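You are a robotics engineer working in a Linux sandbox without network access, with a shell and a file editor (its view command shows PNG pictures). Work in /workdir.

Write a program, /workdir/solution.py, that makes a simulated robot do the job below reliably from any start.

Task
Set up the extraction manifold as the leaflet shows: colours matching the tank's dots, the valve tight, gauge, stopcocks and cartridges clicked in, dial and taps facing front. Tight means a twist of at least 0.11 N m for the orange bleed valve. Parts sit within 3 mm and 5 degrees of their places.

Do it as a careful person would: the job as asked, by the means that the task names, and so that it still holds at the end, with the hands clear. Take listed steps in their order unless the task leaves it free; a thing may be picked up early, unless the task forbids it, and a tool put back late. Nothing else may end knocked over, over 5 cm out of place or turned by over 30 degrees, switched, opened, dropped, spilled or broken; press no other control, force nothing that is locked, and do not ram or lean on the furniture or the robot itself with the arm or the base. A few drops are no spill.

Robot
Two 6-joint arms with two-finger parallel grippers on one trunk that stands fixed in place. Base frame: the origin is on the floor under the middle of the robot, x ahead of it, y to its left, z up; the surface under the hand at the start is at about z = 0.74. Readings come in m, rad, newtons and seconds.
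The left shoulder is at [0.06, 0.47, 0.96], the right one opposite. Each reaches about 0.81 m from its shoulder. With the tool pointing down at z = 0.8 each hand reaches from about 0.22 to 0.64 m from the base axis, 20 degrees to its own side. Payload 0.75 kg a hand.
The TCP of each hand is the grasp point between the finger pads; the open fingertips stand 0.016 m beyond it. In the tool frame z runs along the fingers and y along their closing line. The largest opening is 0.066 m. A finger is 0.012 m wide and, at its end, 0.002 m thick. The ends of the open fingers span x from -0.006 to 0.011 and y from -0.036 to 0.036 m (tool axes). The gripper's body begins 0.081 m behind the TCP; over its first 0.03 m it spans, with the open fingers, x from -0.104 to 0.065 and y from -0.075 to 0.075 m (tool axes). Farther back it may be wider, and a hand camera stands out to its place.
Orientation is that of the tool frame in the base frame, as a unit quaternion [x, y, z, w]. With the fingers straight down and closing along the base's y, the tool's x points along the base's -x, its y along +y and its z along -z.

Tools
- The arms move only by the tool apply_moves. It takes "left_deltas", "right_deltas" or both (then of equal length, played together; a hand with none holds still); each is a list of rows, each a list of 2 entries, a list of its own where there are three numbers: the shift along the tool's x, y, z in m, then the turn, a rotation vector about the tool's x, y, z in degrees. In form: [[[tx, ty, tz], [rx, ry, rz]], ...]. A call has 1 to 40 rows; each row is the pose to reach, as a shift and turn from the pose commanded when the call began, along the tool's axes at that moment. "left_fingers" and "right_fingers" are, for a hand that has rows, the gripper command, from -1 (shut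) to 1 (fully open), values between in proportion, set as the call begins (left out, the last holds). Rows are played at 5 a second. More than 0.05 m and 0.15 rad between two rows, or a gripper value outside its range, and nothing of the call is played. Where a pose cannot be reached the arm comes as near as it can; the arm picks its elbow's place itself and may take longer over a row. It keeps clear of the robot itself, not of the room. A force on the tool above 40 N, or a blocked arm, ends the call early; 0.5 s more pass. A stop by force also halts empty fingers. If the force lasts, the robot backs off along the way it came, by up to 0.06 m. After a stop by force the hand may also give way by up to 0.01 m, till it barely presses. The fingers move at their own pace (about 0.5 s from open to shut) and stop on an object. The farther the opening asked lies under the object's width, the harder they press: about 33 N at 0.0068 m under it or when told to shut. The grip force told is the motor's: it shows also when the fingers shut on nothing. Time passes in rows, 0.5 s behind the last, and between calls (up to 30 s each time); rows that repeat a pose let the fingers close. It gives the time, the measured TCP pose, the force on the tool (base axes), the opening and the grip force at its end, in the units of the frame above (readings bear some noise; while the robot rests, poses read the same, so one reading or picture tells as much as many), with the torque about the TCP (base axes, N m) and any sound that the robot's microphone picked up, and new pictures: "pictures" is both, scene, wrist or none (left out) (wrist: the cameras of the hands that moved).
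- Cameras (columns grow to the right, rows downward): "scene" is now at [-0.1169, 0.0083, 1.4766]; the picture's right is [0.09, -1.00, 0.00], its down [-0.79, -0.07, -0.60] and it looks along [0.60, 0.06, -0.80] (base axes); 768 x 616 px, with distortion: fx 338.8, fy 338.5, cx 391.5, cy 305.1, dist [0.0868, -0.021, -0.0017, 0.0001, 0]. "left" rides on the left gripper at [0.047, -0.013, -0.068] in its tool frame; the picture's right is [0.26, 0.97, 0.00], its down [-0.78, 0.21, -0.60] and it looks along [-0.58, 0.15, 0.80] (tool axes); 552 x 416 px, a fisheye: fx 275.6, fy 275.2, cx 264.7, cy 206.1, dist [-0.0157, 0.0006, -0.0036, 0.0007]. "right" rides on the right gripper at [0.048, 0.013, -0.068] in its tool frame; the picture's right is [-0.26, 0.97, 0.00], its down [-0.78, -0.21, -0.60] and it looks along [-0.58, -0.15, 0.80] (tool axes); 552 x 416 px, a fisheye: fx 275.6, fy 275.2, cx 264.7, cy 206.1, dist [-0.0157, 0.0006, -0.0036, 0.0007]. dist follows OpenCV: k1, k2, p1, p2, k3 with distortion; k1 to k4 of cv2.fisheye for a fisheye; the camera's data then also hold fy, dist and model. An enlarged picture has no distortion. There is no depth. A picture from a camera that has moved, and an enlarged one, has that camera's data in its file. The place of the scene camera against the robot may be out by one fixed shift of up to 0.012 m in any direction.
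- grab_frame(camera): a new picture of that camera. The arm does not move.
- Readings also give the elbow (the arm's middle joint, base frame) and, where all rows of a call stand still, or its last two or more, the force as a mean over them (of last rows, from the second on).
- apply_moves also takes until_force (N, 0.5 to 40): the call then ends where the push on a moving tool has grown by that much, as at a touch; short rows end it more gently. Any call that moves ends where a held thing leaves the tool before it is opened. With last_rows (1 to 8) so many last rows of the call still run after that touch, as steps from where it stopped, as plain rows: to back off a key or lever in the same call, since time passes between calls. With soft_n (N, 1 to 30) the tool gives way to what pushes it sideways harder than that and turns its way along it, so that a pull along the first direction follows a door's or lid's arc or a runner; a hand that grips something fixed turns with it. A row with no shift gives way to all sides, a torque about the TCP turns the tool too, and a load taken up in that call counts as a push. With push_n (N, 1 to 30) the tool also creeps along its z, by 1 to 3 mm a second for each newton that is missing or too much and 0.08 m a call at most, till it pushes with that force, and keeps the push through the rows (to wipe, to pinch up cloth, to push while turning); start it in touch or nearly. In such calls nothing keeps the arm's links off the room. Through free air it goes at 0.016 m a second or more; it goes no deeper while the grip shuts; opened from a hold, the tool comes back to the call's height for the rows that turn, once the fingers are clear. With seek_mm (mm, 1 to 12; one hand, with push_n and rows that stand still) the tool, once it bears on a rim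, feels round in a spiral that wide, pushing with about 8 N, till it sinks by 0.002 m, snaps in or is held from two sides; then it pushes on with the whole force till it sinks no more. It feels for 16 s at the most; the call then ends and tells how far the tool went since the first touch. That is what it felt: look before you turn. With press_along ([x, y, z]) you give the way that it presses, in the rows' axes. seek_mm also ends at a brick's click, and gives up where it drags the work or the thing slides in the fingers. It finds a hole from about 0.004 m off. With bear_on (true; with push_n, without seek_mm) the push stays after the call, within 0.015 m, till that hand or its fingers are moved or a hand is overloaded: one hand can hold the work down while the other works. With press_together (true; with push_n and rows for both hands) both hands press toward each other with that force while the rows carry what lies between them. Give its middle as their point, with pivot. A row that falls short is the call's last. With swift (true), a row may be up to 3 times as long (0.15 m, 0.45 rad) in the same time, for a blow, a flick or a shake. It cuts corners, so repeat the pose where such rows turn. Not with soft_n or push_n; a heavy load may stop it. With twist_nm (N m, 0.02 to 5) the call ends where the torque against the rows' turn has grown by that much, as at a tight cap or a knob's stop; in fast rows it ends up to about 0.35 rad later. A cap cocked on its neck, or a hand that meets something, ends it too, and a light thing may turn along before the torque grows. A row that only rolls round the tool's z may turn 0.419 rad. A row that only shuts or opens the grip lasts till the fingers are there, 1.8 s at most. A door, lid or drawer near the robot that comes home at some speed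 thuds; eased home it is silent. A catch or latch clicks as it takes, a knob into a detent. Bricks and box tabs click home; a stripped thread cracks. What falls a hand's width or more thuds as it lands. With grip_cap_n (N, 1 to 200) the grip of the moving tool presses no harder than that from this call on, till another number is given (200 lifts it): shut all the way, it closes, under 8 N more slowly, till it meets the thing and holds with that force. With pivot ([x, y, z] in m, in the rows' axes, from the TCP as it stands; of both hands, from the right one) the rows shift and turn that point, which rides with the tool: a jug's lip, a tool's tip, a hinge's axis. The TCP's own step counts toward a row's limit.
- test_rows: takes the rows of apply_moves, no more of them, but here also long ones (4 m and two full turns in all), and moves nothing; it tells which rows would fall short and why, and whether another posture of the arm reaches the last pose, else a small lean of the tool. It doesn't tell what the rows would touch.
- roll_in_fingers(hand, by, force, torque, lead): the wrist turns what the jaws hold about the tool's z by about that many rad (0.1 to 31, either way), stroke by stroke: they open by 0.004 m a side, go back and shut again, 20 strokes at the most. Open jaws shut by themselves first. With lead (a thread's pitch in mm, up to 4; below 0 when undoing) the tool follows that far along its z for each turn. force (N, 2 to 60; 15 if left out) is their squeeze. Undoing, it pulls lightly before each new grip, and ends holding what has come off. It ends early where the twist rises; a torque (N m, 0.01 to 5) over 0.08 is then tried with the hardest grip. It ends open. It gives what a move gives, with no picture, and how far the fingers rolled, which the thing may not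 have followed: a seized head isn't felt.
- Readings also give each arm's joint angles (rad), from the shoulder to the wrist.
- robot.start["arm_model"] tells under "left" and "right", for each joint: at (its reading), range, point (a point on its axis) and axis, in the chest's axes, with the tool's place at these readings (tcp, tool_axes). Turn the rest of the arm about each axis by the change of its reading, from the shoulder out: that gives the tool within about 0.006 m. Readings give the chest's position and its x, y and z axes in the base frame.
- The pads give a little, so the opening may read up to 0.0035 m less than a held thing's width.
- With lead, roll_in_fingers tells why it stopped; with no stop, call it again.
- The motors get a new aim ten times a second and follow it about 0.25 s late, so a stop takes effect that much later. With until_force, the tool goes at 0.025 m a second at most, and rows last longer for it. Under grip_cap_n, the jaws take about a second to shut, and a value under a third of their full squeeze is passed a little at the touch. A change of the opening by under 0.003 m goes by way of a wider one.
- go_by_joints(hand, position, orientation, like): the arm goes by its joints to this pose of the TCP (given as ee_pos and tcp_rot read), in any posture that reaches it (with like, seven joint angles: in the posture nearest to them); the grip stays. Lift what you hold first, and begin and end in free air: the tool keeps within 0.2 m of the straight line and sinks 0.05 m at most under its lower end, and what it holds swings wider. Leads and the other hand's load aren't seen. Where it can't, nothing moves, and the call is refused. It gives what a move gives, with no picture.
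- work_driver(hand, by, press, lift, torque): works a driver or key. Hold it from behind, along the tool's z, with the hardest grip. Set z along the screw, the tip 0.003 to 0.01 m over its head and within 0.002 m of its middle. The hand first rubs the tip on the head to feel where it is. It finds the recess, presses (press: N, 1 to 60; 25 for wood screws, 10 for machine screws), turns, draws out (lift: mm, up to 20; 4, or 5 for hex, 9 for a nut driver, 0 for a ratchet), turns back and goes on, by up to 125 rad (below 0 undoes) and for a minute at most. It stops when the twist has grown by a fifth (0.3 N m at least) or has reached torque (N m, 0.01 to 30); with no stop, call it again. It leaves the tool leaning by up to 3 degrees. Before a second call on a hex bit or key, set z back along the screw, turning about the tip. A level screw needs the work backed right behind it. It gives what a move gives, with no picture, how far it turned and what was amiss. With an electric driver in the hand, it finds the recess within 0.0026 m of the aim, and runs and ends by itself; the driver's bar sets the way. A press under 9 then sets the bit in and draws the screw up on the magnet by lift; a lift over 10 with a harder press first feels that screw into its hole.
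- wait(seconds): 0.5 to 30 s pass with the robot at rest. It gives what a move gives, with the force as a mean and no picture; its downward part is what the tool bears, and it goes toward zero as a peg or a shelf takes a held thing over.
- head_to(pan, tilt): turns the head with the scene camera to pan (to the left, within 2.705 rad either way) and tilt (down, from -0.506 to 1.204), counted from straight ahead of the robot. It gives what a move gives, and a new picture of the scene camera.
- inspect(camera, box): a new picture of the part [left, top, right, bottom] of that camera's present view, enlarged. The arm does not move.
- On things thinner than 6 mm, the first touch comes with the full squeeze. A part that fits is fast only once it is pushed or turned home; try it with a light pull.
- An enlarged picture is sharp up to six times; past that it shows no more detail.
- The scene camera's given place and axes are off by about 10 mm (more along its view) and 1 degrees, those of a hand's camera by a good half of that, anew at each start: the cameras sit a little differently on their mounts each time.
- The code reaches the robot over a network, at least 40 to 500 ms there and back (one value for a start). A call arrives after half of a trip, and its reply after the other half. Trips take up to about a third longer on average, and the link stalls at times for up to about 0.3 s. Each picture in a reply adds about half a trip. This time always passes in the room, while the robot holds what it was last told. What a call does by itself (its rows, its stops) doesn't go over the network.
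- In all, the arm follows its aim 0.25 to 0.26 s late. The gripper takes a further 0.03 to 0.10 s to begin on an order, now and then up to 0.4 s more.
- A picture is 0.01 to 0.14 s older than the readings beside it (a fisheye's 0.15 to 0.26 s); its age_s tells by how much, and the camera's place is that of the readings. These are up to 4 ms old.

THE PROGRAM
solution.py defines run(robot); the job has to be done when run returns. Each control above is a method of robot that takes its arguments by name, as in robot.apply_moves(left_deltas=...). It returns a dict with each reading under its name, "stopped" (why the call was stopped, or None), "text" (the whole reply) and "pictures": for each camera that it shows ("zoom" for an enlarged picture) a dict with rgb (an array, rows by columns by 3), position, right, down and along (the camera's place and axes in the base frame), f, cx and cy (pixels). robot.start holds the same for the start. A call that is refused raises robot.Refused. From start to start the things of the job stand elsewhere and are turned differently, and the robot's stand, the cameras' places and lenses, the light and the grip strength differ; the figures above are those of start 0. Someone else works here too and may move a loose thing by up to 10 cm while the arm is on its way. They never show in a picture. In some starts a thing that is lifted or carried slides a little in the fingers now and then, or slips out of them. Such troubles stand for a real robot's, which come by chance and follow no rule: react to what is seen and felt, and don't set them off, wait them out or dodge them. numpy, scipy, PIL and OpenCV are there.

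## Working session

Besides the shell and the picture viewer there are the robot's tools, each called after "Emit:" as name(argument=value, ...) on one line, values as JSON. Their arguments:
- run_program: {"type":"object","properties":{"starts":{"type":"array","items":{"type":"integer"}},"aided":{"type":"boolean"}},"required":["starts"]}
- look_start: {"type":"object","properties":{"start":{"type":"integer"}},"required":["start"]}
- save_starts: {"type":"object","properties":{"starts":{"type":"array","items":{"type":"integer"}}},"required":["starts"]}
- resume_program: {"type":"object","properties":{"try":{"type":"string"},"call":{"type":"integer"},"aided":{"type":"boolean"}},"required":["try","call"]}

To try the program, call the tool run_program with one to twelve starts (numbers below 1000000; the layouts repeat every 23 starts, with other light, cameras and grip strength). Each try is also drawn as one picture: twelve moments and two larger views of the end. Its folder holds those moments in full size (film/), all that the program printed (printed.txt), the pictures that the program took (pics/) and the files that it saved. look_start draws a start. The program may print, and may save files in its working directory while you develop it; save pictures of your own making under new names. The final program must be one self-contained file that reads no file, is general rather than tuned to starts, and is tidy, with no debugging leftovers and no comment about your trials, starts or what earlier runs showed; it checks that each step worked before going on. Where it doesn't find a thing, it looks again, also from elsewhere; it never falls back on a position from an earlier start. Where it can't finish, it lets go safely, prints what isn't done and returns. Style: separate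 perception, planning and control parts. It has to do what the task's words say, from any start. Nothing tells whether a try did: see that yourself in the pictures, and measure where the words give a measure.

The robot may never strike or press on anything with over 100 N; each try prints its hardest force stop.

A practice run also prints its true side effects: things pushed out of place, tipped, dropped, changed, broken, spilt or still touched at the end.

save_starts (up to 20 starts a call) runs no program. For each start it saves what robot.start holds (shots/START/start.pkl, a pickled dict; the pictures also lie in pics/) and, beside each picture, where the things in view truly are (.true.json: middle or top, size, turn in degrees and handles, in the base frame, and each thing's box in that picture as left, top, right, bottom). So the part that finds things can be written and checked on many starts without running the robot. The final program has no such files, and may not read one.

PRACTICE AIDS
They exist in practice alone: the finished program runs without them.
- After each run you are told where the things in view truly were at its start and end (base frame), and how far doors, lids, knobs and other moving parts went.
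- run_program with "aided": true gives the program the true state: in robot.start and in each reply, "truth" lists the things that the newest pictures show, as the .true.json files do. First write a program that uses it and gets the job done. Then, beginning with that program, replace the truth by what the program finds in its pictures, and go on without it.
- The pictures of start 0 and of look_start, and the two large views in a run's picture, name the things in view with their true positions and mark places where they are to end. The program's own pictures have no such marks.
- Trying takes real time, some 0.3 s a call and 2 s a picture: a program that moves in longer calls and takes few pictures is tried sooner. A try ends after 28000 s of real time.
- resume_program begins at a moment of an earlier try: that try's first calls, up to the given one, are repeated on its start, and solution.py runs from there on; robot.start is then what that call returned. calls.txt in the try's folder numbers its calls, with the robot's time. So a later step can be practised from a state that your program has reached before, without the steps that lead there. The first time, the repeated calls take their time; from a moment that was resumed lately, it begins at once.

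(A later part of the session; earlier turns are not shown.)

View /tmp/m.png

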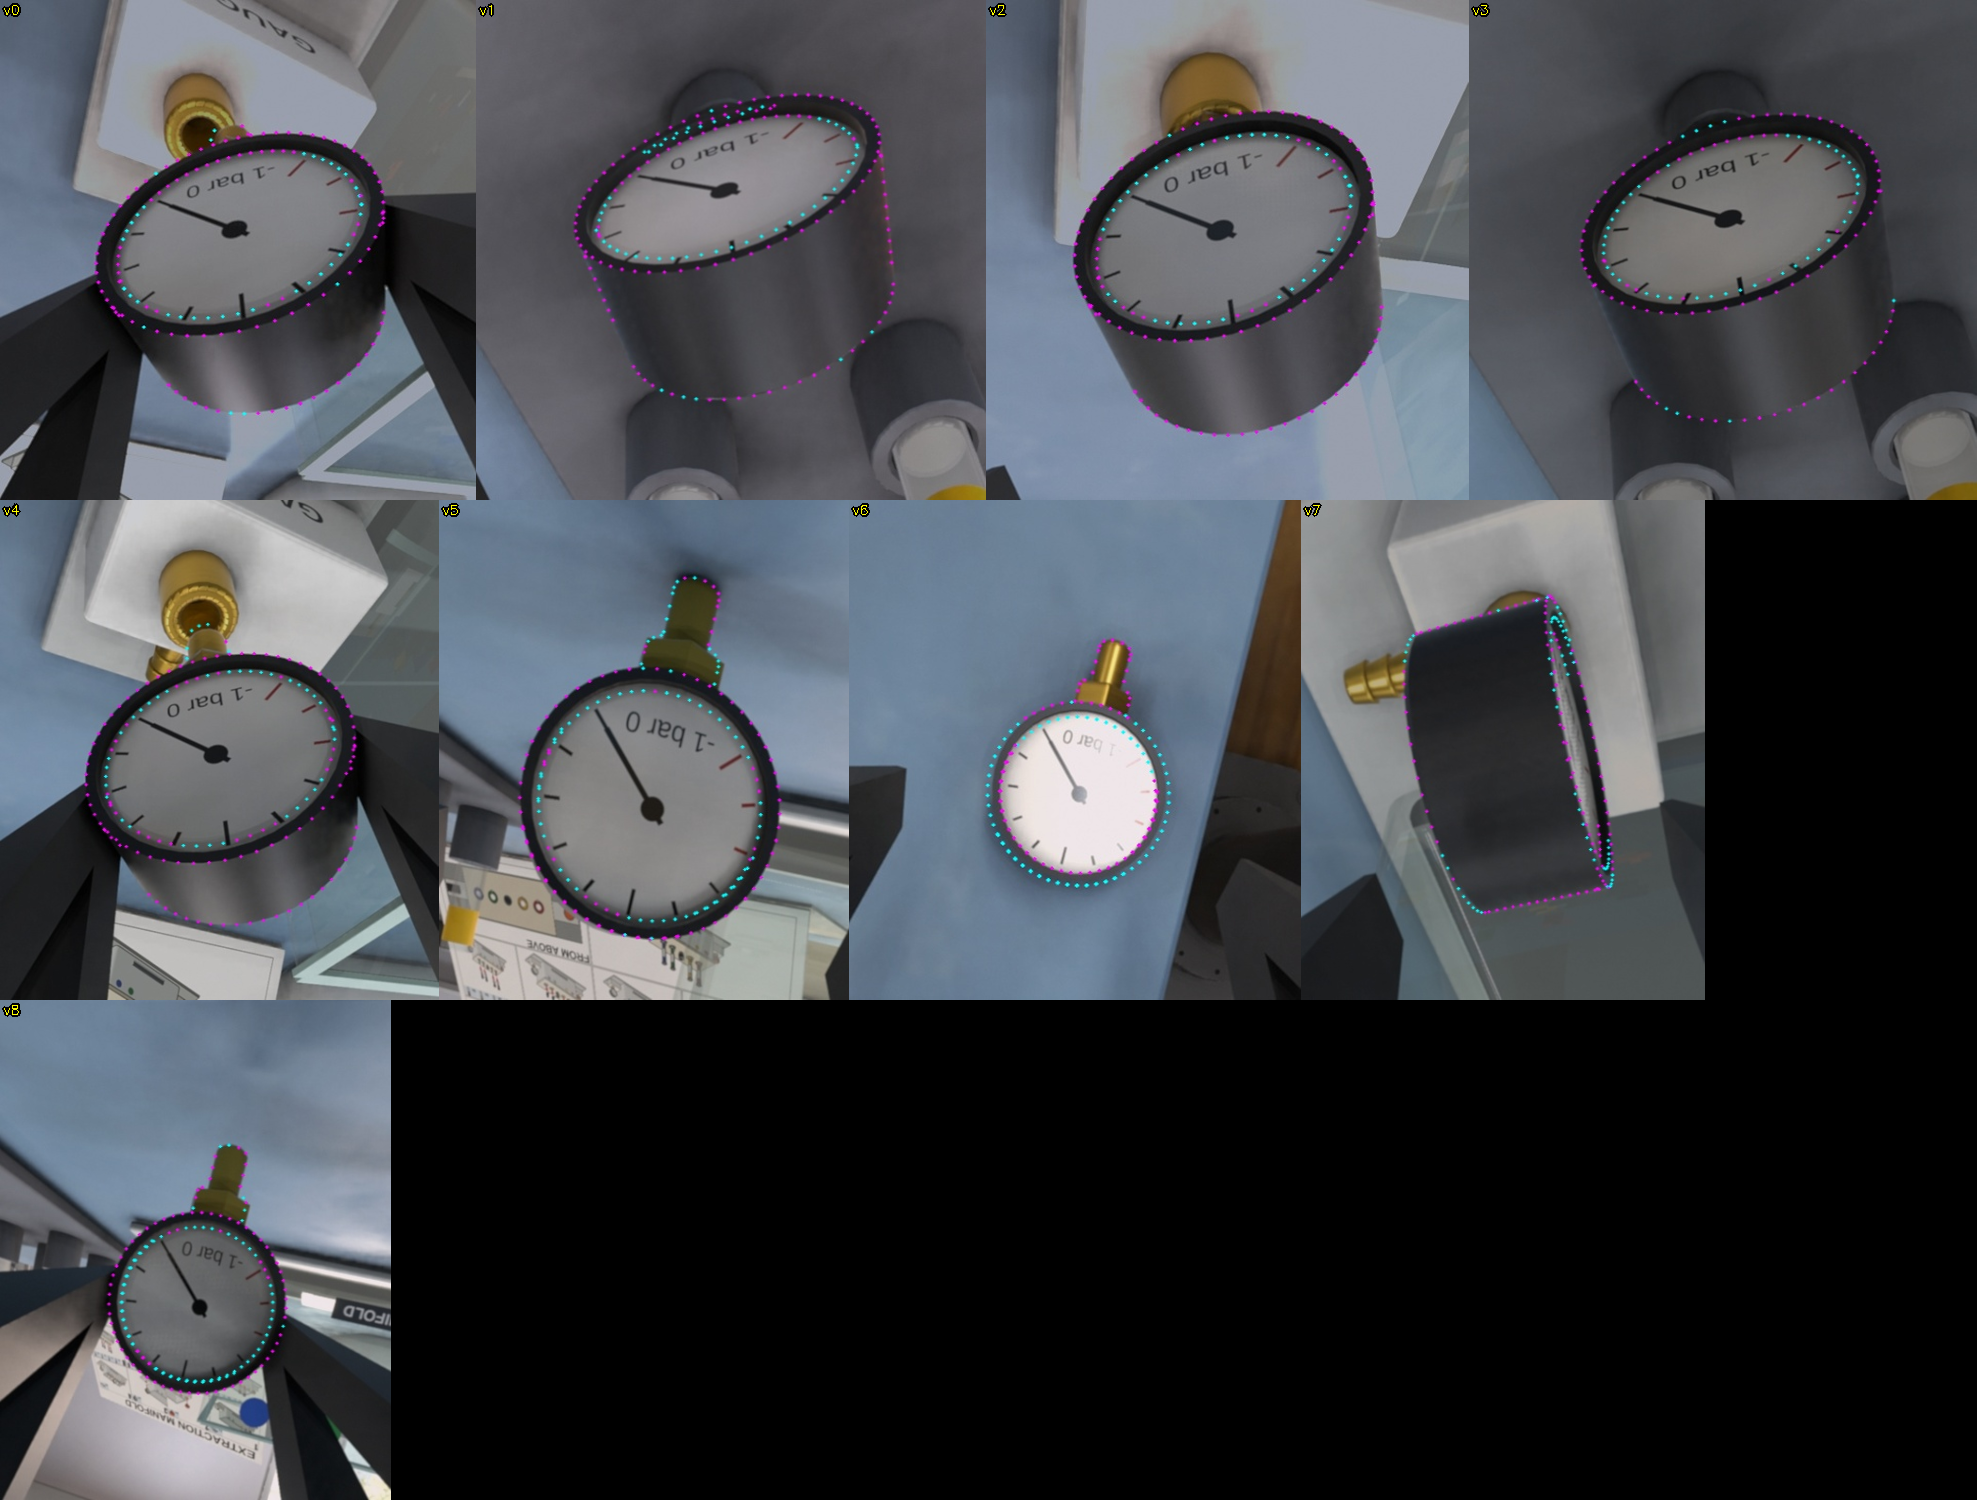

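```bash
cd /workdir; export OPENBLAS_NUM_THREADS=1; python3 /tmp/gs.py "[(a,b,20.85,9) for a in (1.2,1.6,2.0,2.4) for b in (18.6,18.85,19.1)]"; cat /tmp/b.txt
```

```text
(1.2, 18.6, 20.85, 9) [0.81 0.71 0.66 0.59 0.7  0.58 0.77 0.66 0.5 ] 0.664
(1.2, 18.85, 20.85, 9) [0.75 0.72 0.7  0.64 0.74 0.63 0.82 0.67 0.51] 0.688
(1.2, 19.1, 20.85, 9) [0.7  0.69 0.72 0.66 0.64 0.56 0.83 0.67 0.54] 0.667
(1.6, 18.6, 20.85, 9) [0.77 0.76 0.69 0.65 0.69 0.56 0.66 0.69 0.5 ] 0.665
(1.6, 18.85, 20.85, 9) [0.72 0.79 0.7  0.65 0.78 0.58 0.8  0.71 0.54] 0.697
(1.6, 19.1, 20.85, 9) [0.72 0.79 0.66 0.63 0.77 0.66 0.81 0.7  0.58] 0.704
(2.0, 18.6, 20.85, 9) [0.58 0.71 0.65 0.62 0.63 0.53 0.59 0.65 0.48] 0.606
(2.0, 18.85, 20.85, 9) [0.64 0.76 0.61 0.66 0.73 0.58 0.81 0.66 0.54] 0.666
(2.0, 19.1, 20.85, 9) [0.68 0.78 0.62 0.66 0.69 0.65 0.76 0.67 0.6 ] 0.678
(2.4, 18.6, 20.85, 9) [0.61 0.7  0.65 0.61 0.58 0.54 0.57 0.65 0.51] 0.601
(2.4, 18.85, 20.85, 9) [0.58 0.73 0.64 0.66 0.6  0.62 0.76 0.66 0.53] 0.641
(2.4, 19.1, 20.85, 9) [0.56 0.76 0.62 0.65 0.55 0.64 0.77 0.65 0.59] 0.641
      fit [0.567 0.253 0.75 ] tilt 90 yaw -30 sup 0.54/13 11
    trial [0.573 0.248 0.75 ] 12
      fit [ 0.508 -0.406  0.779] tilt 0 yaw 180 sup 0.92/62 12
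      fit [ 0.532 -0.413  0.758] tilt 90 yaw 165 sup 0.33/48 13
      fit [ 0.53  -0.408  0.759] tilt 90 yaw -165 sup 0.31/42 14
      fit [ 0.525 -0.419  0.758] tilt 90 yaw 105 sup 0.35/49 15
    trial [ 0.519 -0.407  0.759] 942
      fit [ 0.508 -0.406  0.779] tilt 0 yaw 180 sup 0.92/62 16
== 50 86s pics 24 bias [ 24. -35.  -1.] tank 0.91 tray 0.78 mat 0.82 min sup 0.69 gauge [942.   0.  12. 942.]
   rack err [ 40. -28.  -2.] tilt 8/7 dyaw -1 0.99 [24461.     0.     0.     0. 24461.]
   lid err [ 37. -35.   0.] tilt 1/0 dyaw -2 0.95 [30903.     0.     0. 30920.]
   red stopcock err [ 7. -1.  0.] tilt 1/0 dyaw 179 0.91 [  0.   0. 273. 273.]
```

```bash
cd /workdir; ls; ls dev dev/src; wc -l dev/src/*.py
```

```text
dev
mosaics
pics
runs
shots
solution.py
start0
dev:
__pycache__
e5.py
ed.py
fake.py
lg
lib.py
lm
mont.py
old
ortho.py
shapecal.py
showlog.py
src
src_042
src_044
src_before_batch
t_find.py
t_gauge.py
t_paint.py
t_pairs.py
t_plan.py
t_sup.py
t_valve.py
t_yaw.py
tp
truth.py
x3.py
x4.py

dev/src:
__pycache__
a_geom.py
b_solid.py
c_things.py
d_fit.py
d_search.py
e1_arm.py
e2_eyes.py
f_world.py
f_zfind.py
g_plan.py
h_hand.py
i_job.py
   181 dev/src/a_geom.py
   149 dev/src/b_solid.py
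   230 dev/src/c_things.py
   422 dev/src/d_fit.py
   100 dev/src/d_search.py
    72 dev/src/e1_arm.py
    39 dev/src/e2_eyes.py
   225 dev/src/f_world.py
   198 dev/src/f_zfind.py
   343 dev/src/g_plan.py
   186 dev/src/h_hand.py
   494 dev/src/i_job.py
  2639 total
```

```bash
cd /workdir; cat dev/src/c_things.py; cat dev/x4.py
```

```text
# The things of the job. Each stands on the origin of its frame, with its front toward -x.

TABLE_TOP = 0.74
BOARD = 10 * MM
SEATS = {RED: 82, YELLOW: 41, GREEN: -41, BLUE: -82}
PORT_Y, PORT_TOP = 158, 52.2
TANK_FLOOR, RIM = 14, 112
RACK_FLOOR, RACK_TOP = 3, 40
LID_SKIRT, LID_PLATE, LID_PORT = 6.5, 16.5, 23.7
STOPCOCK_TOP = 30.8
TUBE_ROW, CARTRIDGE_ROW, FITTING_ROW, STOPCOCK_ROW = 89.5, 29.8, -29.8, -89.5
COLUMNS = (81, 27, -27, -81)


def tank_shape():
    s = Shape()
    s.box((-55.6, 55.6), (-181.7, 181.7), (0, 7.1), WHITE, TOP_EDGES)
    s.box((-44, 44), (-109, 109), (7, TANK_FLOOR), UNKNOWN, NO_EDGES)
    for k in (-1, 1):
        s.box((-18.7, 18.7), (k * 115, k * 178.6), (7, 39.6), WHITE, TOP_EDGES)
        s.post(0, k * PORT_Y, (39.6, PORT_TOP), 8.3, BRASS, 4.6)
        s.box((k * 44.1, k * 49.8), (-114.8, 114.8), (RIM - 0.1, RIM), MINT, TOP_EDGES)
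        s.box((-49.8, 49.8), (k * 109.2, k * 114.8), (RIM - 0.1, RIM), MINT, TOP_EDGES)
        s.box((k * 44, k * 50), (-115, 115), (7, RIM), GLASS)
        s.box((-50, 50), (k * 109, k * 115), (7, RIM), GLASS)
    s.rod((18, -PORT_Y, 22), (42, -PORT_Y, 22), 4, BRASS, traced=NO_EDGES)
    for colour, y in SEATS.items():
        s.rod((-50.3, y, 96), (-50.5, y, 96), 8.99, colour, traced=TOP_EDGES)
    return s.done()


def tray_shape():
    s = Shape()
    s.box((-122.9, 115.8), (-114.7, 114.7), (-6.7, 0), GREY)
    for y in COLUMNS:
        s.post(TUBE_ROW, y, (0, 27.6), 13, GREY, 8.7, TOP_EDGES)
        s.post(CARTRIDGE_ROW, y, (0, 27.5), 13, GREY, 8.6, NO_EDGES)
        s.post(STOPCOCK_ROW, y, (0, 7), 7, GREY, 3.4, NO_EDGES)
    for y in (-54, 54):
        s.post(FITTING_ROW, y, (0, 11), 8.5, GREY, 4.6, NO_EDGES)
    return s.done()


def mat_shape():
    s = Shape()
    s.box((-120, 120), (-125, 125), (-6.7, 0), GREY)
    return s.done()


def slab_shape(x, y, z, paint):
    s = Shape()
    s.box(x, y, z, paint, NO_EDGES)
    return s.done()


def rack_shape(_):
    s = Shape()
    s.box((-41, 41), (-105.9, 105.9), (0, RACK_FLOOR), WHITE, TOP_EDGES)
    s.box((-22, 22), (-106, 106), (RACK_TOP - 3, RACK_TOP), WHITE, TOP_EDGES)
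    for k in (-1, 1):
        s.box((-20, 20), (k * 100, k * 103), (RACK_FLOOR, RACK_TOP - 3), UNKNOWN, NO_EDGES)
    for y in SEATS.values():
        s.post(0, y, (RACK_TOP, RACK_TOP + 0.05), 8.8, HOLE, traced=TOP_EDGES)
        s.post(0, y, (RACK_FLOOR, 11), 11.5, UNKNOWN, traced=NO_EDGES)
    s.post(0, 0, (RACK_FLOOR, RACK_TOP - 3), 4, UNKNOWN, traced=NO_EDGES)
    s.post(0, 0, (RACK_TOP, 87.5), 7.8, BLACK)
    return s.done()


def lid_shape(_):
    s = Shape()
    s.box((-43, 43), (-108, 108), (0, LID_SKIRT), UNKNOWN, NO_EDGES)
    s.box((-52, 52), (-117.5, 117.5), (LID_SKIRT, LID_PLATE), WHITE, TOP_EDGES)
    for colour, y in SEATS.items():
        s.post(0, y, (LID_PLATE, LID_PLATE + 0.2), 13.45, colour, traced=TOP_EDGES)
        s.post(0, y, (LID_PLATE, LID_PORT), 6.1, WHITE, 3.1)
    s.post(0, 0, (LID_PLATE, 25.8), 7.8, BLACK)
    s.post(0, 0, (25.8, 43.9), 10.8, BLACK)
    return s.done()


def tube_shape(colour):
    s = Shape()
    s.post(0, 0, (0, 75), 7.95, GLASS)
    s.post(0, 0, (52.5, 71.3), 8.02, colour, 8)
    return s.done()


def stopcock_shape(colour):
    s = Shape()
    s.post(0, 0, (0, 6.8), 2.5, colour)
    s.post(0, 0, (6.8, STOPCOCK_TOP), 5.9, colour, 3.3)
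    s.rod((-8.2, 0, 14.8), (6.7, 0, 14.8), 3.8, WHITE)
    s.box((-14.9, -8.2), (-1.3, 1.3), (9.0, 20.6), WHITE)
    return s.done()


def cartridge_shape(colour):
    s = Shape()
    s.post(0, 0, (0, 9), 2.5, WHITE)
    s.post(0, 0, (9, 46.5), 7.7, WHITE)
    s.post(0, 0, (46.5, 70.8), 7.7, UNKNOWN, traced=NO_EDGES)
    s.post(0, 0, (46.5, 66.2), 7.8, colour)
    s.post(0, 0, (70.8, 72), 10.45, colour, 6.5)
    return s.done()


def gauge_shape(_):
    s = Shape()
    s.post(0, 0, (0, 11), 4, BRASS)
    s.post(0, 0, (11, 19), 6.5, BRASS)
    for back, front, *rest in ((8.9, -8.7, 20.75, GLOSSY), (-8.7, -10.4, 20.75, GLOSSY, 18.2, NO_EDGES),
                               (9, -8.75, 20.7, BLACK, 0, NO_EDGES), (-10.4, -10.5, 20.75, BLACK, 18.2, TOP_EDGES),
                               (-8.7, -8.8, 18.2, WHITE, 0, TOP_EDGES)):
        s.rod((back, 0, 39.5), (front, 0, 39.5), *rest)
    return s.done()


def valve_shape(_):
    s = Shape()
    s.post(0, 0, (0, 4.7), 4, GLASS)
    s.post(0, 0, (4.7, 11), 3.9, BRASS)
    s.post(0, 0, (11, 11.1), 7.4, BRASS)
    s.post(0, 0, (11.1, 17.7), 7.4, UNKNOWN, traced=NO_EDGES)
    s.post(0, 0, (17.7, 28), 12.85, ORANGE)
    s.post(0, 0, (28, 30.4), 11.5, ORANGE, traced=NO_EDGES)
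    s.post(0, 0, (30.4, 30.45), 11.5, LIT_ORANGE, traced=TOP_EDGES)
    return s.done()


# The hand, in the tool's frame. A finger's frame lies at its side of the opening.

FINGERTIP = np.array([3.5, 0, 16]) * MM
WIDEST = 66 * MM
PAD_GIVE = 1.2 * MM


def finger_shape(side):
    sections = [(16, (-1.5, 8.5), (-0.1, 1.4)), (-25, (-17, 16.4), (4.2, 19.8)), (-40, (-23.5, 21), (5.7, 25.5)),
                (-48, (-28, 30), (6.5, 28)), (-72, (-28, 30), (7, 28))]
    s = Shape()
    for k, (front, back) in enumerate(zip(sections, sections[1:])):
        s.block([(xs[i], side * ys[j], z) for i in (0, 1) for j in (0, 1) for z, xs, ys in (back, front)],
                ROBOT, NO_EDGES if k else ALL_EDGES)
    return s.done()


def palm_shape(side):
    s = Shape()
    s.box((-24, 26), (-77, 77), (-99, -72), ROBOT, NO_EDGES)
    s.box((-40, 18), (-45, 45), (-135, -85), ROBOT, NO_EDGES)
    s.box((-114, -40), (-23, 23), (-136, -95), ROBOT, NO_EDGES)
    s.box((26, 66), (side * 1, -side * 27), (-92, -68), GLASS)
    s.rod((0, 0, -135), (0, 0, -225), 40, ROBOT, traced=NO_EDGES)
    return s.done()


def limb_shape(length):
    s = Shape()
    s.post(0, 0, (-30, length), 45, ROBOT, traced=NO_EDGES)
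    return s.done()


class Kind:
    """A kind of loose part: how it can be held, how it can lie, and how it goes to its seat.

    A hold is a height, the width there, the headings that it allows (None: any) and a cost. A rest is a tilt and a
    spin, in degrees. The part enters its seat by its depth, and is clear of all around the seat at its rise. Where the
    hand has no room to take it all the way down, it may slide down by itself by one of its drops.
    """

    HEADINGS = np.arange(0, 360, 15)
    DEPTH, SHALLOW = 5 * MM, 3 * MM

    def __init__(self, name, shape, paint, holds, rests, yaws, depth, rise, drops=(0,)):
        self.name, self.shape, self.paint, self.yaws = name, shape, paint, np.array(yaws) * DEG
        self.round = len(yaws) == len(self.HEADINGS)
        self.rests = [rot_y(tilt * DEG) @ rot_z(spin * DEG) for tilt, spin in rests]
        self.depth, self.rise, self.drops = depth * MM, rise * MM, np.array(drops) * MM
        self.bulky = len(rests) == 1
        self.clicks = name in ('gauge', 'stopcock', 'cartridge')
        self.mistakes = np.array({'gauge': [180], 'stopcock': range(30, 331, 15)}.get(name, [])) * DEG
        self.wobble = {'gauge': 3, 'stopcock': 7, 'cartridge': 14}.get(name, 0)
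        self.elbow = {'lid': (1.25, 0.95), 'rack': (1.1, 0.7)}.get(name, (0.95, 0.45))
        self.lean_to_see = (32 if name == 'valve' else 14) * DEG
        leans = np.r_[-20:21:10, 25:56:5] if self.bulky else np.r_[-130:-59:15, -50:51:10, 60:136:15]
        skin, finger = shape(RED).skin(1.5 * MM if not self.bulky else 6 * MM), finger_shape(1)
        found = []
        for height, width, headings, cost in holds:
            for lean in leans * DEG:
                fits = None
                for heading in np.array(self.HEADINGS if headings is None else headings) * DEG:
                    R = leaning(heading, lean)
                    grasp = pose(EZ * height * MM - R @ (FINGERTIP - EZ * (self.DEPTH if abs(lean) < 1 else self.SHALLOW)), R)
                    if fits is None or not self.round:
                        fits = self.fits(apply(inv(grasp), skin), width * MM, finger)
                    if fits:
                        found.append((grasp, width * MM, cost))
        self.grasps, self.widths, self.costs = (np.array(column) for column in zip(*found))

    @staticmethod
    def fits(points, width, finger):
        """Whether the fingers can shut to the width on a part's points, and pass by those that jut out."""
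        points[:, 1] = np.abs(points[:, 1]) - width / 2
        jutting = points[points[:, 1] > 3.2 * MM]
        passed = np.vstack([jutting - EY * way * MM for way in range(0, 8, 2)])
        return all(not len(some) or finger.distance(some).min() > room
                   for some, room in ((points[points[:, 1] > 0], -0.3 * MM), (passed, 1.2 * MM)))


def make_kinds():
    any_yaw, astride, upright = Kind.HEADINGS, (0, 15, 165, 180, 195, 345), (0, 0)
    kinds = [
        Kind('valve', valve_shape, ORANGE, [(24, 25.6, None, 0)], [upright, (63, 0), (90, 0), (180, 0)], any_yaw, 11, 25),
        Kind('gauge', gauge_shape, GLOSSY, [(39, 42, (0, 180), 0), (44, 20.7, (90, 270), 0.3)],
             [upright, (90, 0), (90, 180), (63, 90), (63, 270)], [0], 11, 25),
        Kind('rack', rack_shape, WHITE, [(76, 15.4, None, 0), (81, 15.4, None, 0.3)], [upright], [0, 180],
             RIM - TANK_FLOOR, 110, (0, 4)),
        Kind('tube', tube_shape, None, [(68, 16, None, 0), (55, 16, None, 0.3), (38, 16, None, 0.6)],
             [upright, (90, 0)], any_yaw, RACK_TOP - RACK_FLOOR, 105, (0, 7, 14, 21, 27)),
        Kind('lid', lid_shape, WHITE, [(36, 21.6, None, 0)], [upright], [0], LID_SKIRT, 25),
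        Kind('stopcock', stopcock_shape, None,
             [(25, 12, None, 0), (27.5, 12, None, 0.4), (29, 12, None, 1), (20, 12, astride, 0.3), (16, 12, astride, 0.3)],
             [upright, (90, 108), (90, 252), (90, 54), (90, 306), (90, 0)], [0], 6.4, 22),
        Kind('cartridge', cartridge_shape, None,
             [(42, 15.4, None, 0), (58, 15.7, None, 0.2), (26, 15.4, None, 0.1), (18, 15.4, None, 0.5), (12, 15.4, None, 1)],
             [upright, (88, 0), (180, 0)], any_yaw, 7, 22)]
    return {kind.name: kind for kind in kinds}
"""Development harness: logging, overlays, state dumps."""
exec(open('/workdir/dev/lib.py').read())
import re,traceback
def log(*a):
    with open('log.txt','a') as f: print(*a,file=f)
class D: n=0; truth=None; shots=0; reply=None; job=None; t=0; fits=[]; views=False; t0=time.time(); known={}
def wrap_(cls,name):
    def deco(f):
        old=getattr(cls,name); setattr(cls,name,lambda *a,**k:f(old,*a,**k)); return f
    return deco
@wrap_(Link,'call')
def _(old,s,name,**kw):
    try: r=old(s,name,**kw)
    finally: D.n+=1
    D.reply=r; D.t=r.get('t',D.t)
    for h in SIDES:
        if h+'_ft_force' in r and norm(r[h+'_ft_force'])>33 and name!='inspect': log('   FORCE call',D.n,h,'%.0f'%norm(r[h+'_ft_force']),'elbow %.2f'%r[h+'_joint angles'][3])
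    if r.get('truth'): D.truth=r['truth']; track(r['truth'])
    extra=[l for l in r['text'].split('\n') if re.search('heard|went since|stopped|short|amiss|rolled',l)]
    if extra: log('   call',D.n,name,extra)
    return r
def part_of(w,name):
    ws=name.split(); col={v:k for k,v in COLOURS.items()}.get(ws[0]); return w.parts.get((ws[-1],col))
def track(truth):
    for t in truth:
        p=part_of(D.job.world,t['name']) if D.job else None; o=D.known.get(t['name'])
        if o and p is not D.part and (norm(np.subtract(t['centre'],o['centre']))>4*MM or abs(t['tilt']-o['tilt'])>8) and not (p and p.seated and o.get('own')): log('   TRUTH call',D.n,t['name'],'moved',o['centre'],'->',t['centre'],'tilt',o['tilt'],t['tilt'])
        D.known[t['name']]=dict(t,own=p is D.part)
D.part=None
def true_of(part):
    for t in D.truth or []:
        if part_of(D.job.world,t['name']) is part: return t
def err(part):
    t=true_of(part)
    if not t: return ''
    s='err %s tilt %s/%.0f'%(((part.middle()-t['centre'])/MM).round(1),t['tilt'],angle_between(part.world[:3,2],EZ)/DEG)
    if not part.kind.round and t['tilt']<20: s+=' yaw %.0f/%.1f'%(wrap((t['yaw']+90)*DEG)/DEG,math.atan2(part.world[1,0],part.world[0,0])/DEG)
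    return s
@wrap_(Fit,'__init__')
def _(old,s,*a): old(s,*a); s.kept=False; D.fits.append(s)
@wrap_(Fit,'keep')
def _(old,s): old(s); s.kept=True
def sup(f,t,v):
    m=[e.matched[e.owner==e.targets.index(t)] for e in f.edges if e.view is v and t in e.targets]; m=np.concatenate(m) if m else np.zeros(0)
    return '%.0f/%d'%(100*m.sum()/max(len(m),1),len(m))
def save(s,f,name):
    for v,tg in f.sightings:
        cv2.imwrite('v%03d_%s.jpg'%(D.shots,name.replace(' ','_')),draw(v,tg,s.scenery(),f),[1,85])
        if D.views: pickle.dump(dict(truth=D.truth,scene=v.camera is s.camera,image=(v.image*255).round().clip(0,255).astype(np.uint8),f=v.f,centre=v.centre,cam=v.camera.world,things={t.name:t.world for t in s.things()},targets=[getattr(t,'name',None) for t in tg],body={h:[b.world for b in a.body] for h,a in s.arms.items()}),open('view%03d.pkl'%D.shots,'wb'))
        D.shots+=1
@wrap_(World,'study')
def _(old,s,targets,cameras,*a,**k):
    D.fits=[]; t0=time.process_time(); before=targets[0].local.copy(); ok=old(s,targets,cameras,*a,**k)
    f=next((f for f in D.fits[::-1] if f.kept),D.fits[0]); n=D.shots; save(s,f,targets[0].name); show=list(targets)+list(k.get('besides',[]))[:1]
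    log('  v%d'%n,'ok' if ok else 'FAIL','%d/%d'%(D.fits.index(f)+1,len(D.fits)),'+'.join(c[0] for c in cameras),*[t.name.split()[-1]+' '+','.join(sup(f,t,v) for v,_ in f.sightings) for t in show],*['f%.0f'%(100*np.mean([f.support(t)[0] for t in s.arms[c].fingers])) for c in cameras if c!='scene'],'s%.1f'%f.surprise(),d6(step_between(before,targets[0].local)).round(1),err(targets[0]) if isinstance(targets[0],Part) else '',*(['alt']+['%.2f'%g.support(targets[0])[0] for g in D.fits] if len(D.fits)>1 else []))
    D.fits=[]; return ok
@wrap_(World,'turn_to_match')
def _(old,s,part,fit):
    b=part.world; n=len(D.fits); old(s,part,fit)
    if len(D.fits)>n: log('  TURNED',part.name,d6(step_between(b,part.world))[5],'%.2f -> %.2f'%(fit.support(part)[0],D.fits[-1].support(part)[0]))
@wrap_(World,'study_fingers')
def _(old,s,side):
    D.fits=[]; a=s.arms[side]; b=a.camera.local.copy(); old(s,side); f=D.fits[0]; save(s,f,'fingers')
    log('  v%d fingers'%(D.shots-1),side,*['%.2f/%d'%f.support(t) for t in a.fingers],'s%.1f'%f.surprise(),d6(step_between(b,a.camera.local)).round(1))
@wrap_(Finder,'pin')
def _(old,s,thing,view,pixel):
    D.fits=[]; ok=old(s,thing,view,pixel); w=s.world
    if D.fits and (view.camera is not w.camera or D.part or not ok):
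        f=D.fits[-1]; save(w,f,'pin_'+thing.name); log('  v%d pin'%(D.shots-1),thing.name,ok,*['%.2f'%g.support(thing)[0] for g in D.fits],thing.middle().round(3),err(thing) if isinstance(thing,Part) else '')
    D.fits=[]; return ok
@wrap_(Finder,'survey')
def _(old,s):
    old(s); w=s.world; log('SURVEY call',D.n,'tank',w.tank.world[:3,3].round(3),'lost',[t.name for t in [w.tank,w.tray,w.mat,*w.parts.values()] if not t.found],'lying',[p.name for p in w.parts.values() if p.found and p.world[2,2]<.9])
def plan_log(old,s,part):
    t0=time.process_time(); l=old(s,part)
    if D.part is not part: return l
    if l is None: log('PLAN',part.name,'none'); return l
    R=l.grasp[:3,:3]; tl=lambda T:'%.0f@%.0f'%(angle_between(T[:3,2],-EZ)/DEG,math.atan2(T[1,1],T[0,1])/DEG-90)
    log('PLAN call',D.n,part.name,l.side,'final'+(' ASKEW' if l.spot.cost else '') if l.spot.final else 'to %s tilt %.0f'%(l.spot.place[:2,3].round(2),angle_between(l.spot.place[:3,2],EZ)/DEG)+(' SOCKET' if l.spot.carrier else ''),'h %.0f'%(apply(l.grasp,FINGERTIP-EZ*Kind.DEPTH)[2]/MM),'lean %.0f'%(math.atan2(-R[2,0],-R[2,2])/DEG),'pick',tl(part.world@l.grasp),'put',tl(l.spot.place@l.grasp),'gap %.1f'%((l.taking.opening-l.width)/2/MM) if l.taking else 'held','drop %.0f'%(l.spot.drop/MM) if l.spot.drop else '','%.1fs'%(time.process_time()-t0))
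    return l
wrap_(Planner,'leg')(plan_log); wrap_(Planner,'twist')(plan_log)
_lower=Fitter.lower
def lower(hand,tool_at,*a):
    n=D.n; h=_lower(hand,tool_at,*a); log('  lower %.1f calls %d'%(h/MM,D.n-n),'off',((hand.arm.tool.world-tool_at(0))[:2,3]/MM).round(1)); return h
Fitter.lower=staticmethod(lower)
@wrap_(Fitter,'bring')
def _(old,s,part,leg):
    n=D.n; f=old(s,part,leg); a=s.hands[leg.side].arm
    log('  hover call',D.n,d6(step_between(f(0)@part.local,part.world)).round(1),'inhand',d6(step_between(inv(leg.grasp),part.local)).round(1),'w %.1f'%(a.width/MM),'calls',D.n-n); return f
@wrap_(Fitter,'press_home')
def _(old,s,part,leg):
    log('PRESS_HOME call',D.n,part.name,'fast',part.fast,'misfit',(np.array(s.world.misfit(part))/[MM,MM,DEG,DEG]).round(1)); old(s,part,leg)
    log('  home',err(part))
_click=Fitter.click
def click(hand,part,tool_at,*a):
    n=D.n
    try: _click(hand,part,tool_at,*a)
    finally: log('  click calls %d'%(D.n-n),'off',((hand.arm.tool.world-tool_at(0))[:3,3]/MM).round(1))
Fitter.click=staticmethod(click)
@wrap_(Fitter,'tighten')
def _(old,s,v):
    tw=[]; f=Hand.follow
    def follow(h,path,*a,**k):
        r=f(h,path,*a,**k)
        if k.get('rest')==3: z=h.arm.tool.world[:3,2]; tw.append('%.0f'%(100*r[h.side+'_wrist_torque']@z/z[2] if 0 else 100*(r[h.side+'_wrist_torque']@z)/z[2])); D.arc=(h.side,len(path),angle_between(z,-EZ)/DEG)
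        return r
    Hand.follow=follow; D.arc=None
    try: old(s,v)
    finally: Hand.follow=f; log('  tighten call',D.n,D.arc,' '.join(tw),(true_of(v) or {}).get('centre'))
@wrap_(World,'accept')
def _(old,s,part):
    m=s.misfit(part); old(s,part); t=true_of(part); log('SEATED call',D.n,'t %.0f'%D.t,'real %.0f'%(time.time()-D.t0),part.name,'misfit %.1f %.1f %.1f %.1f'%(m[0]/MM,m[1]/MM,m[2]/DEG,m[3]/DEG),*([t['centre'],t['yaw'],t['tilt']] if t else []))
@wrap_(Job,'install')
def _(old,s,part):
    dump(s,part.name.replace(' ','_')+'.pkl'); D.part=part; old(s,part); D.part=None
D.mishaps=0; D.most=9; D.limit=4200
@wrap_(Job,'step')
def _(old,s,part):
    if D.mishaps>=D.most or time.time()-D.t0>D.limit: raise SystemError('dev abort')
    try: return old(s,part)
    except Mishap as m: D.mishaps+=1; log('MISHAP call',D.n,part.name,m,'|',' < '.join(f.name for f in traceback.extract_tb(m.__traceback__)[::-1] if f.name not in ('_','<lambda>'))[:80]); raise
@wrap_(Job,'recover')
def _(old,s,*a):
    try: return old(s,*a)
    except Mishap as m: D.mishaps+=1; log('MISHAP in recover',D.n,m,'|',' < '.join(f.name for f in traceback.extract_tb(m.__traceback__)[::-1] if f.name not in ('_','<lambda>'))[:80]); raise
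def dump(job,name):
    link=job.scout.link; robot=link.robot; link.robot=None
    try: pickle.dump((job,D.n),open(name,'wb'))
    finally: link.robot=robot
    with open('dumps.txt','a') as f: print(name,D.n,file=f)
def load(robot,name):
    job,D.n=pickle.load(open(name,'rb')); job.scout.link.robot=robot; D.job=job; D.truth=robot.start.get('truth')
    w=job.world; kinds=make_kinds(); w.tank.shape,w.tray.shape,w.mat.shape=tank_shape(),tray_shape(),mat_shape()
    for (k,c),p in w.parts.items(): p.kind=kinds[k]; p.shape=p.kind.shape(c)
    job.scout.prepare=lambda:None
    return job
def say(tag,h):
    r=D.reply; log(tag,'F',r.get(h+'_ft_force'),'w',r.get(h+'_gripper_width'),'g',r.get(h+'_grasp_force'),'tq',r.get(h+'_wrist_torque'))
def go(robot,name=None):
    j=D.job=load(robot,name) if name else Job(robot)
    if name: del j.scout.prepare; Scout.prepare=lambda s:None
    try: j.run()
    except Exception: log(traceback.format_exc())
    log('FINAL',truths('stopcock','cartridge'))
    log('END call',D.n,'t %.0f'%D.t,'real %.0f'%(time.time()-D.t0),'cpu %.0f'%time.process_time(),'undone',[p.name for p in j.world.parts.values() if not p.seated])
def auto(robot,*runs):
    """Resume with the dump whose arms stand as the robot's do."""
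    import glob
    for r in runs:
        for f in glob.glob('/workdir/runs/%s/dumps.txt'%r):
            d=f[:-9]; times={l.split()[0]:float(l.split()[1]) for l in open(d+'calls.txt') if l[:1].isdigit()}
            for l in open(f):
                name,n=l.split()
                if abs(times.get(n,-99)-robot.start['t'])<6:
                    j,_=pickle.load(open(d+name,'rb'))
                    if all(norm(a.angles-np.array(robot.start[h+'_joint angles'])[Chain.USED])<0.02 for h,a in j.world.arms.items()):
                        log('RESUME',d,name,n); return go(robot,d+name)
    log('no dump for',robot.start['t'])
def truths(*words):
    return ' | '.join('%s z%.0f y%.0f t%.0f'%(t['name'].replace('extraction ','')[:10],t['centre'][2]*1000,t['yaw'],t['tilt']) for t in D.truth or [] if any(w in t['name'] for w in words) and t['centre'][2]>0.85)
```

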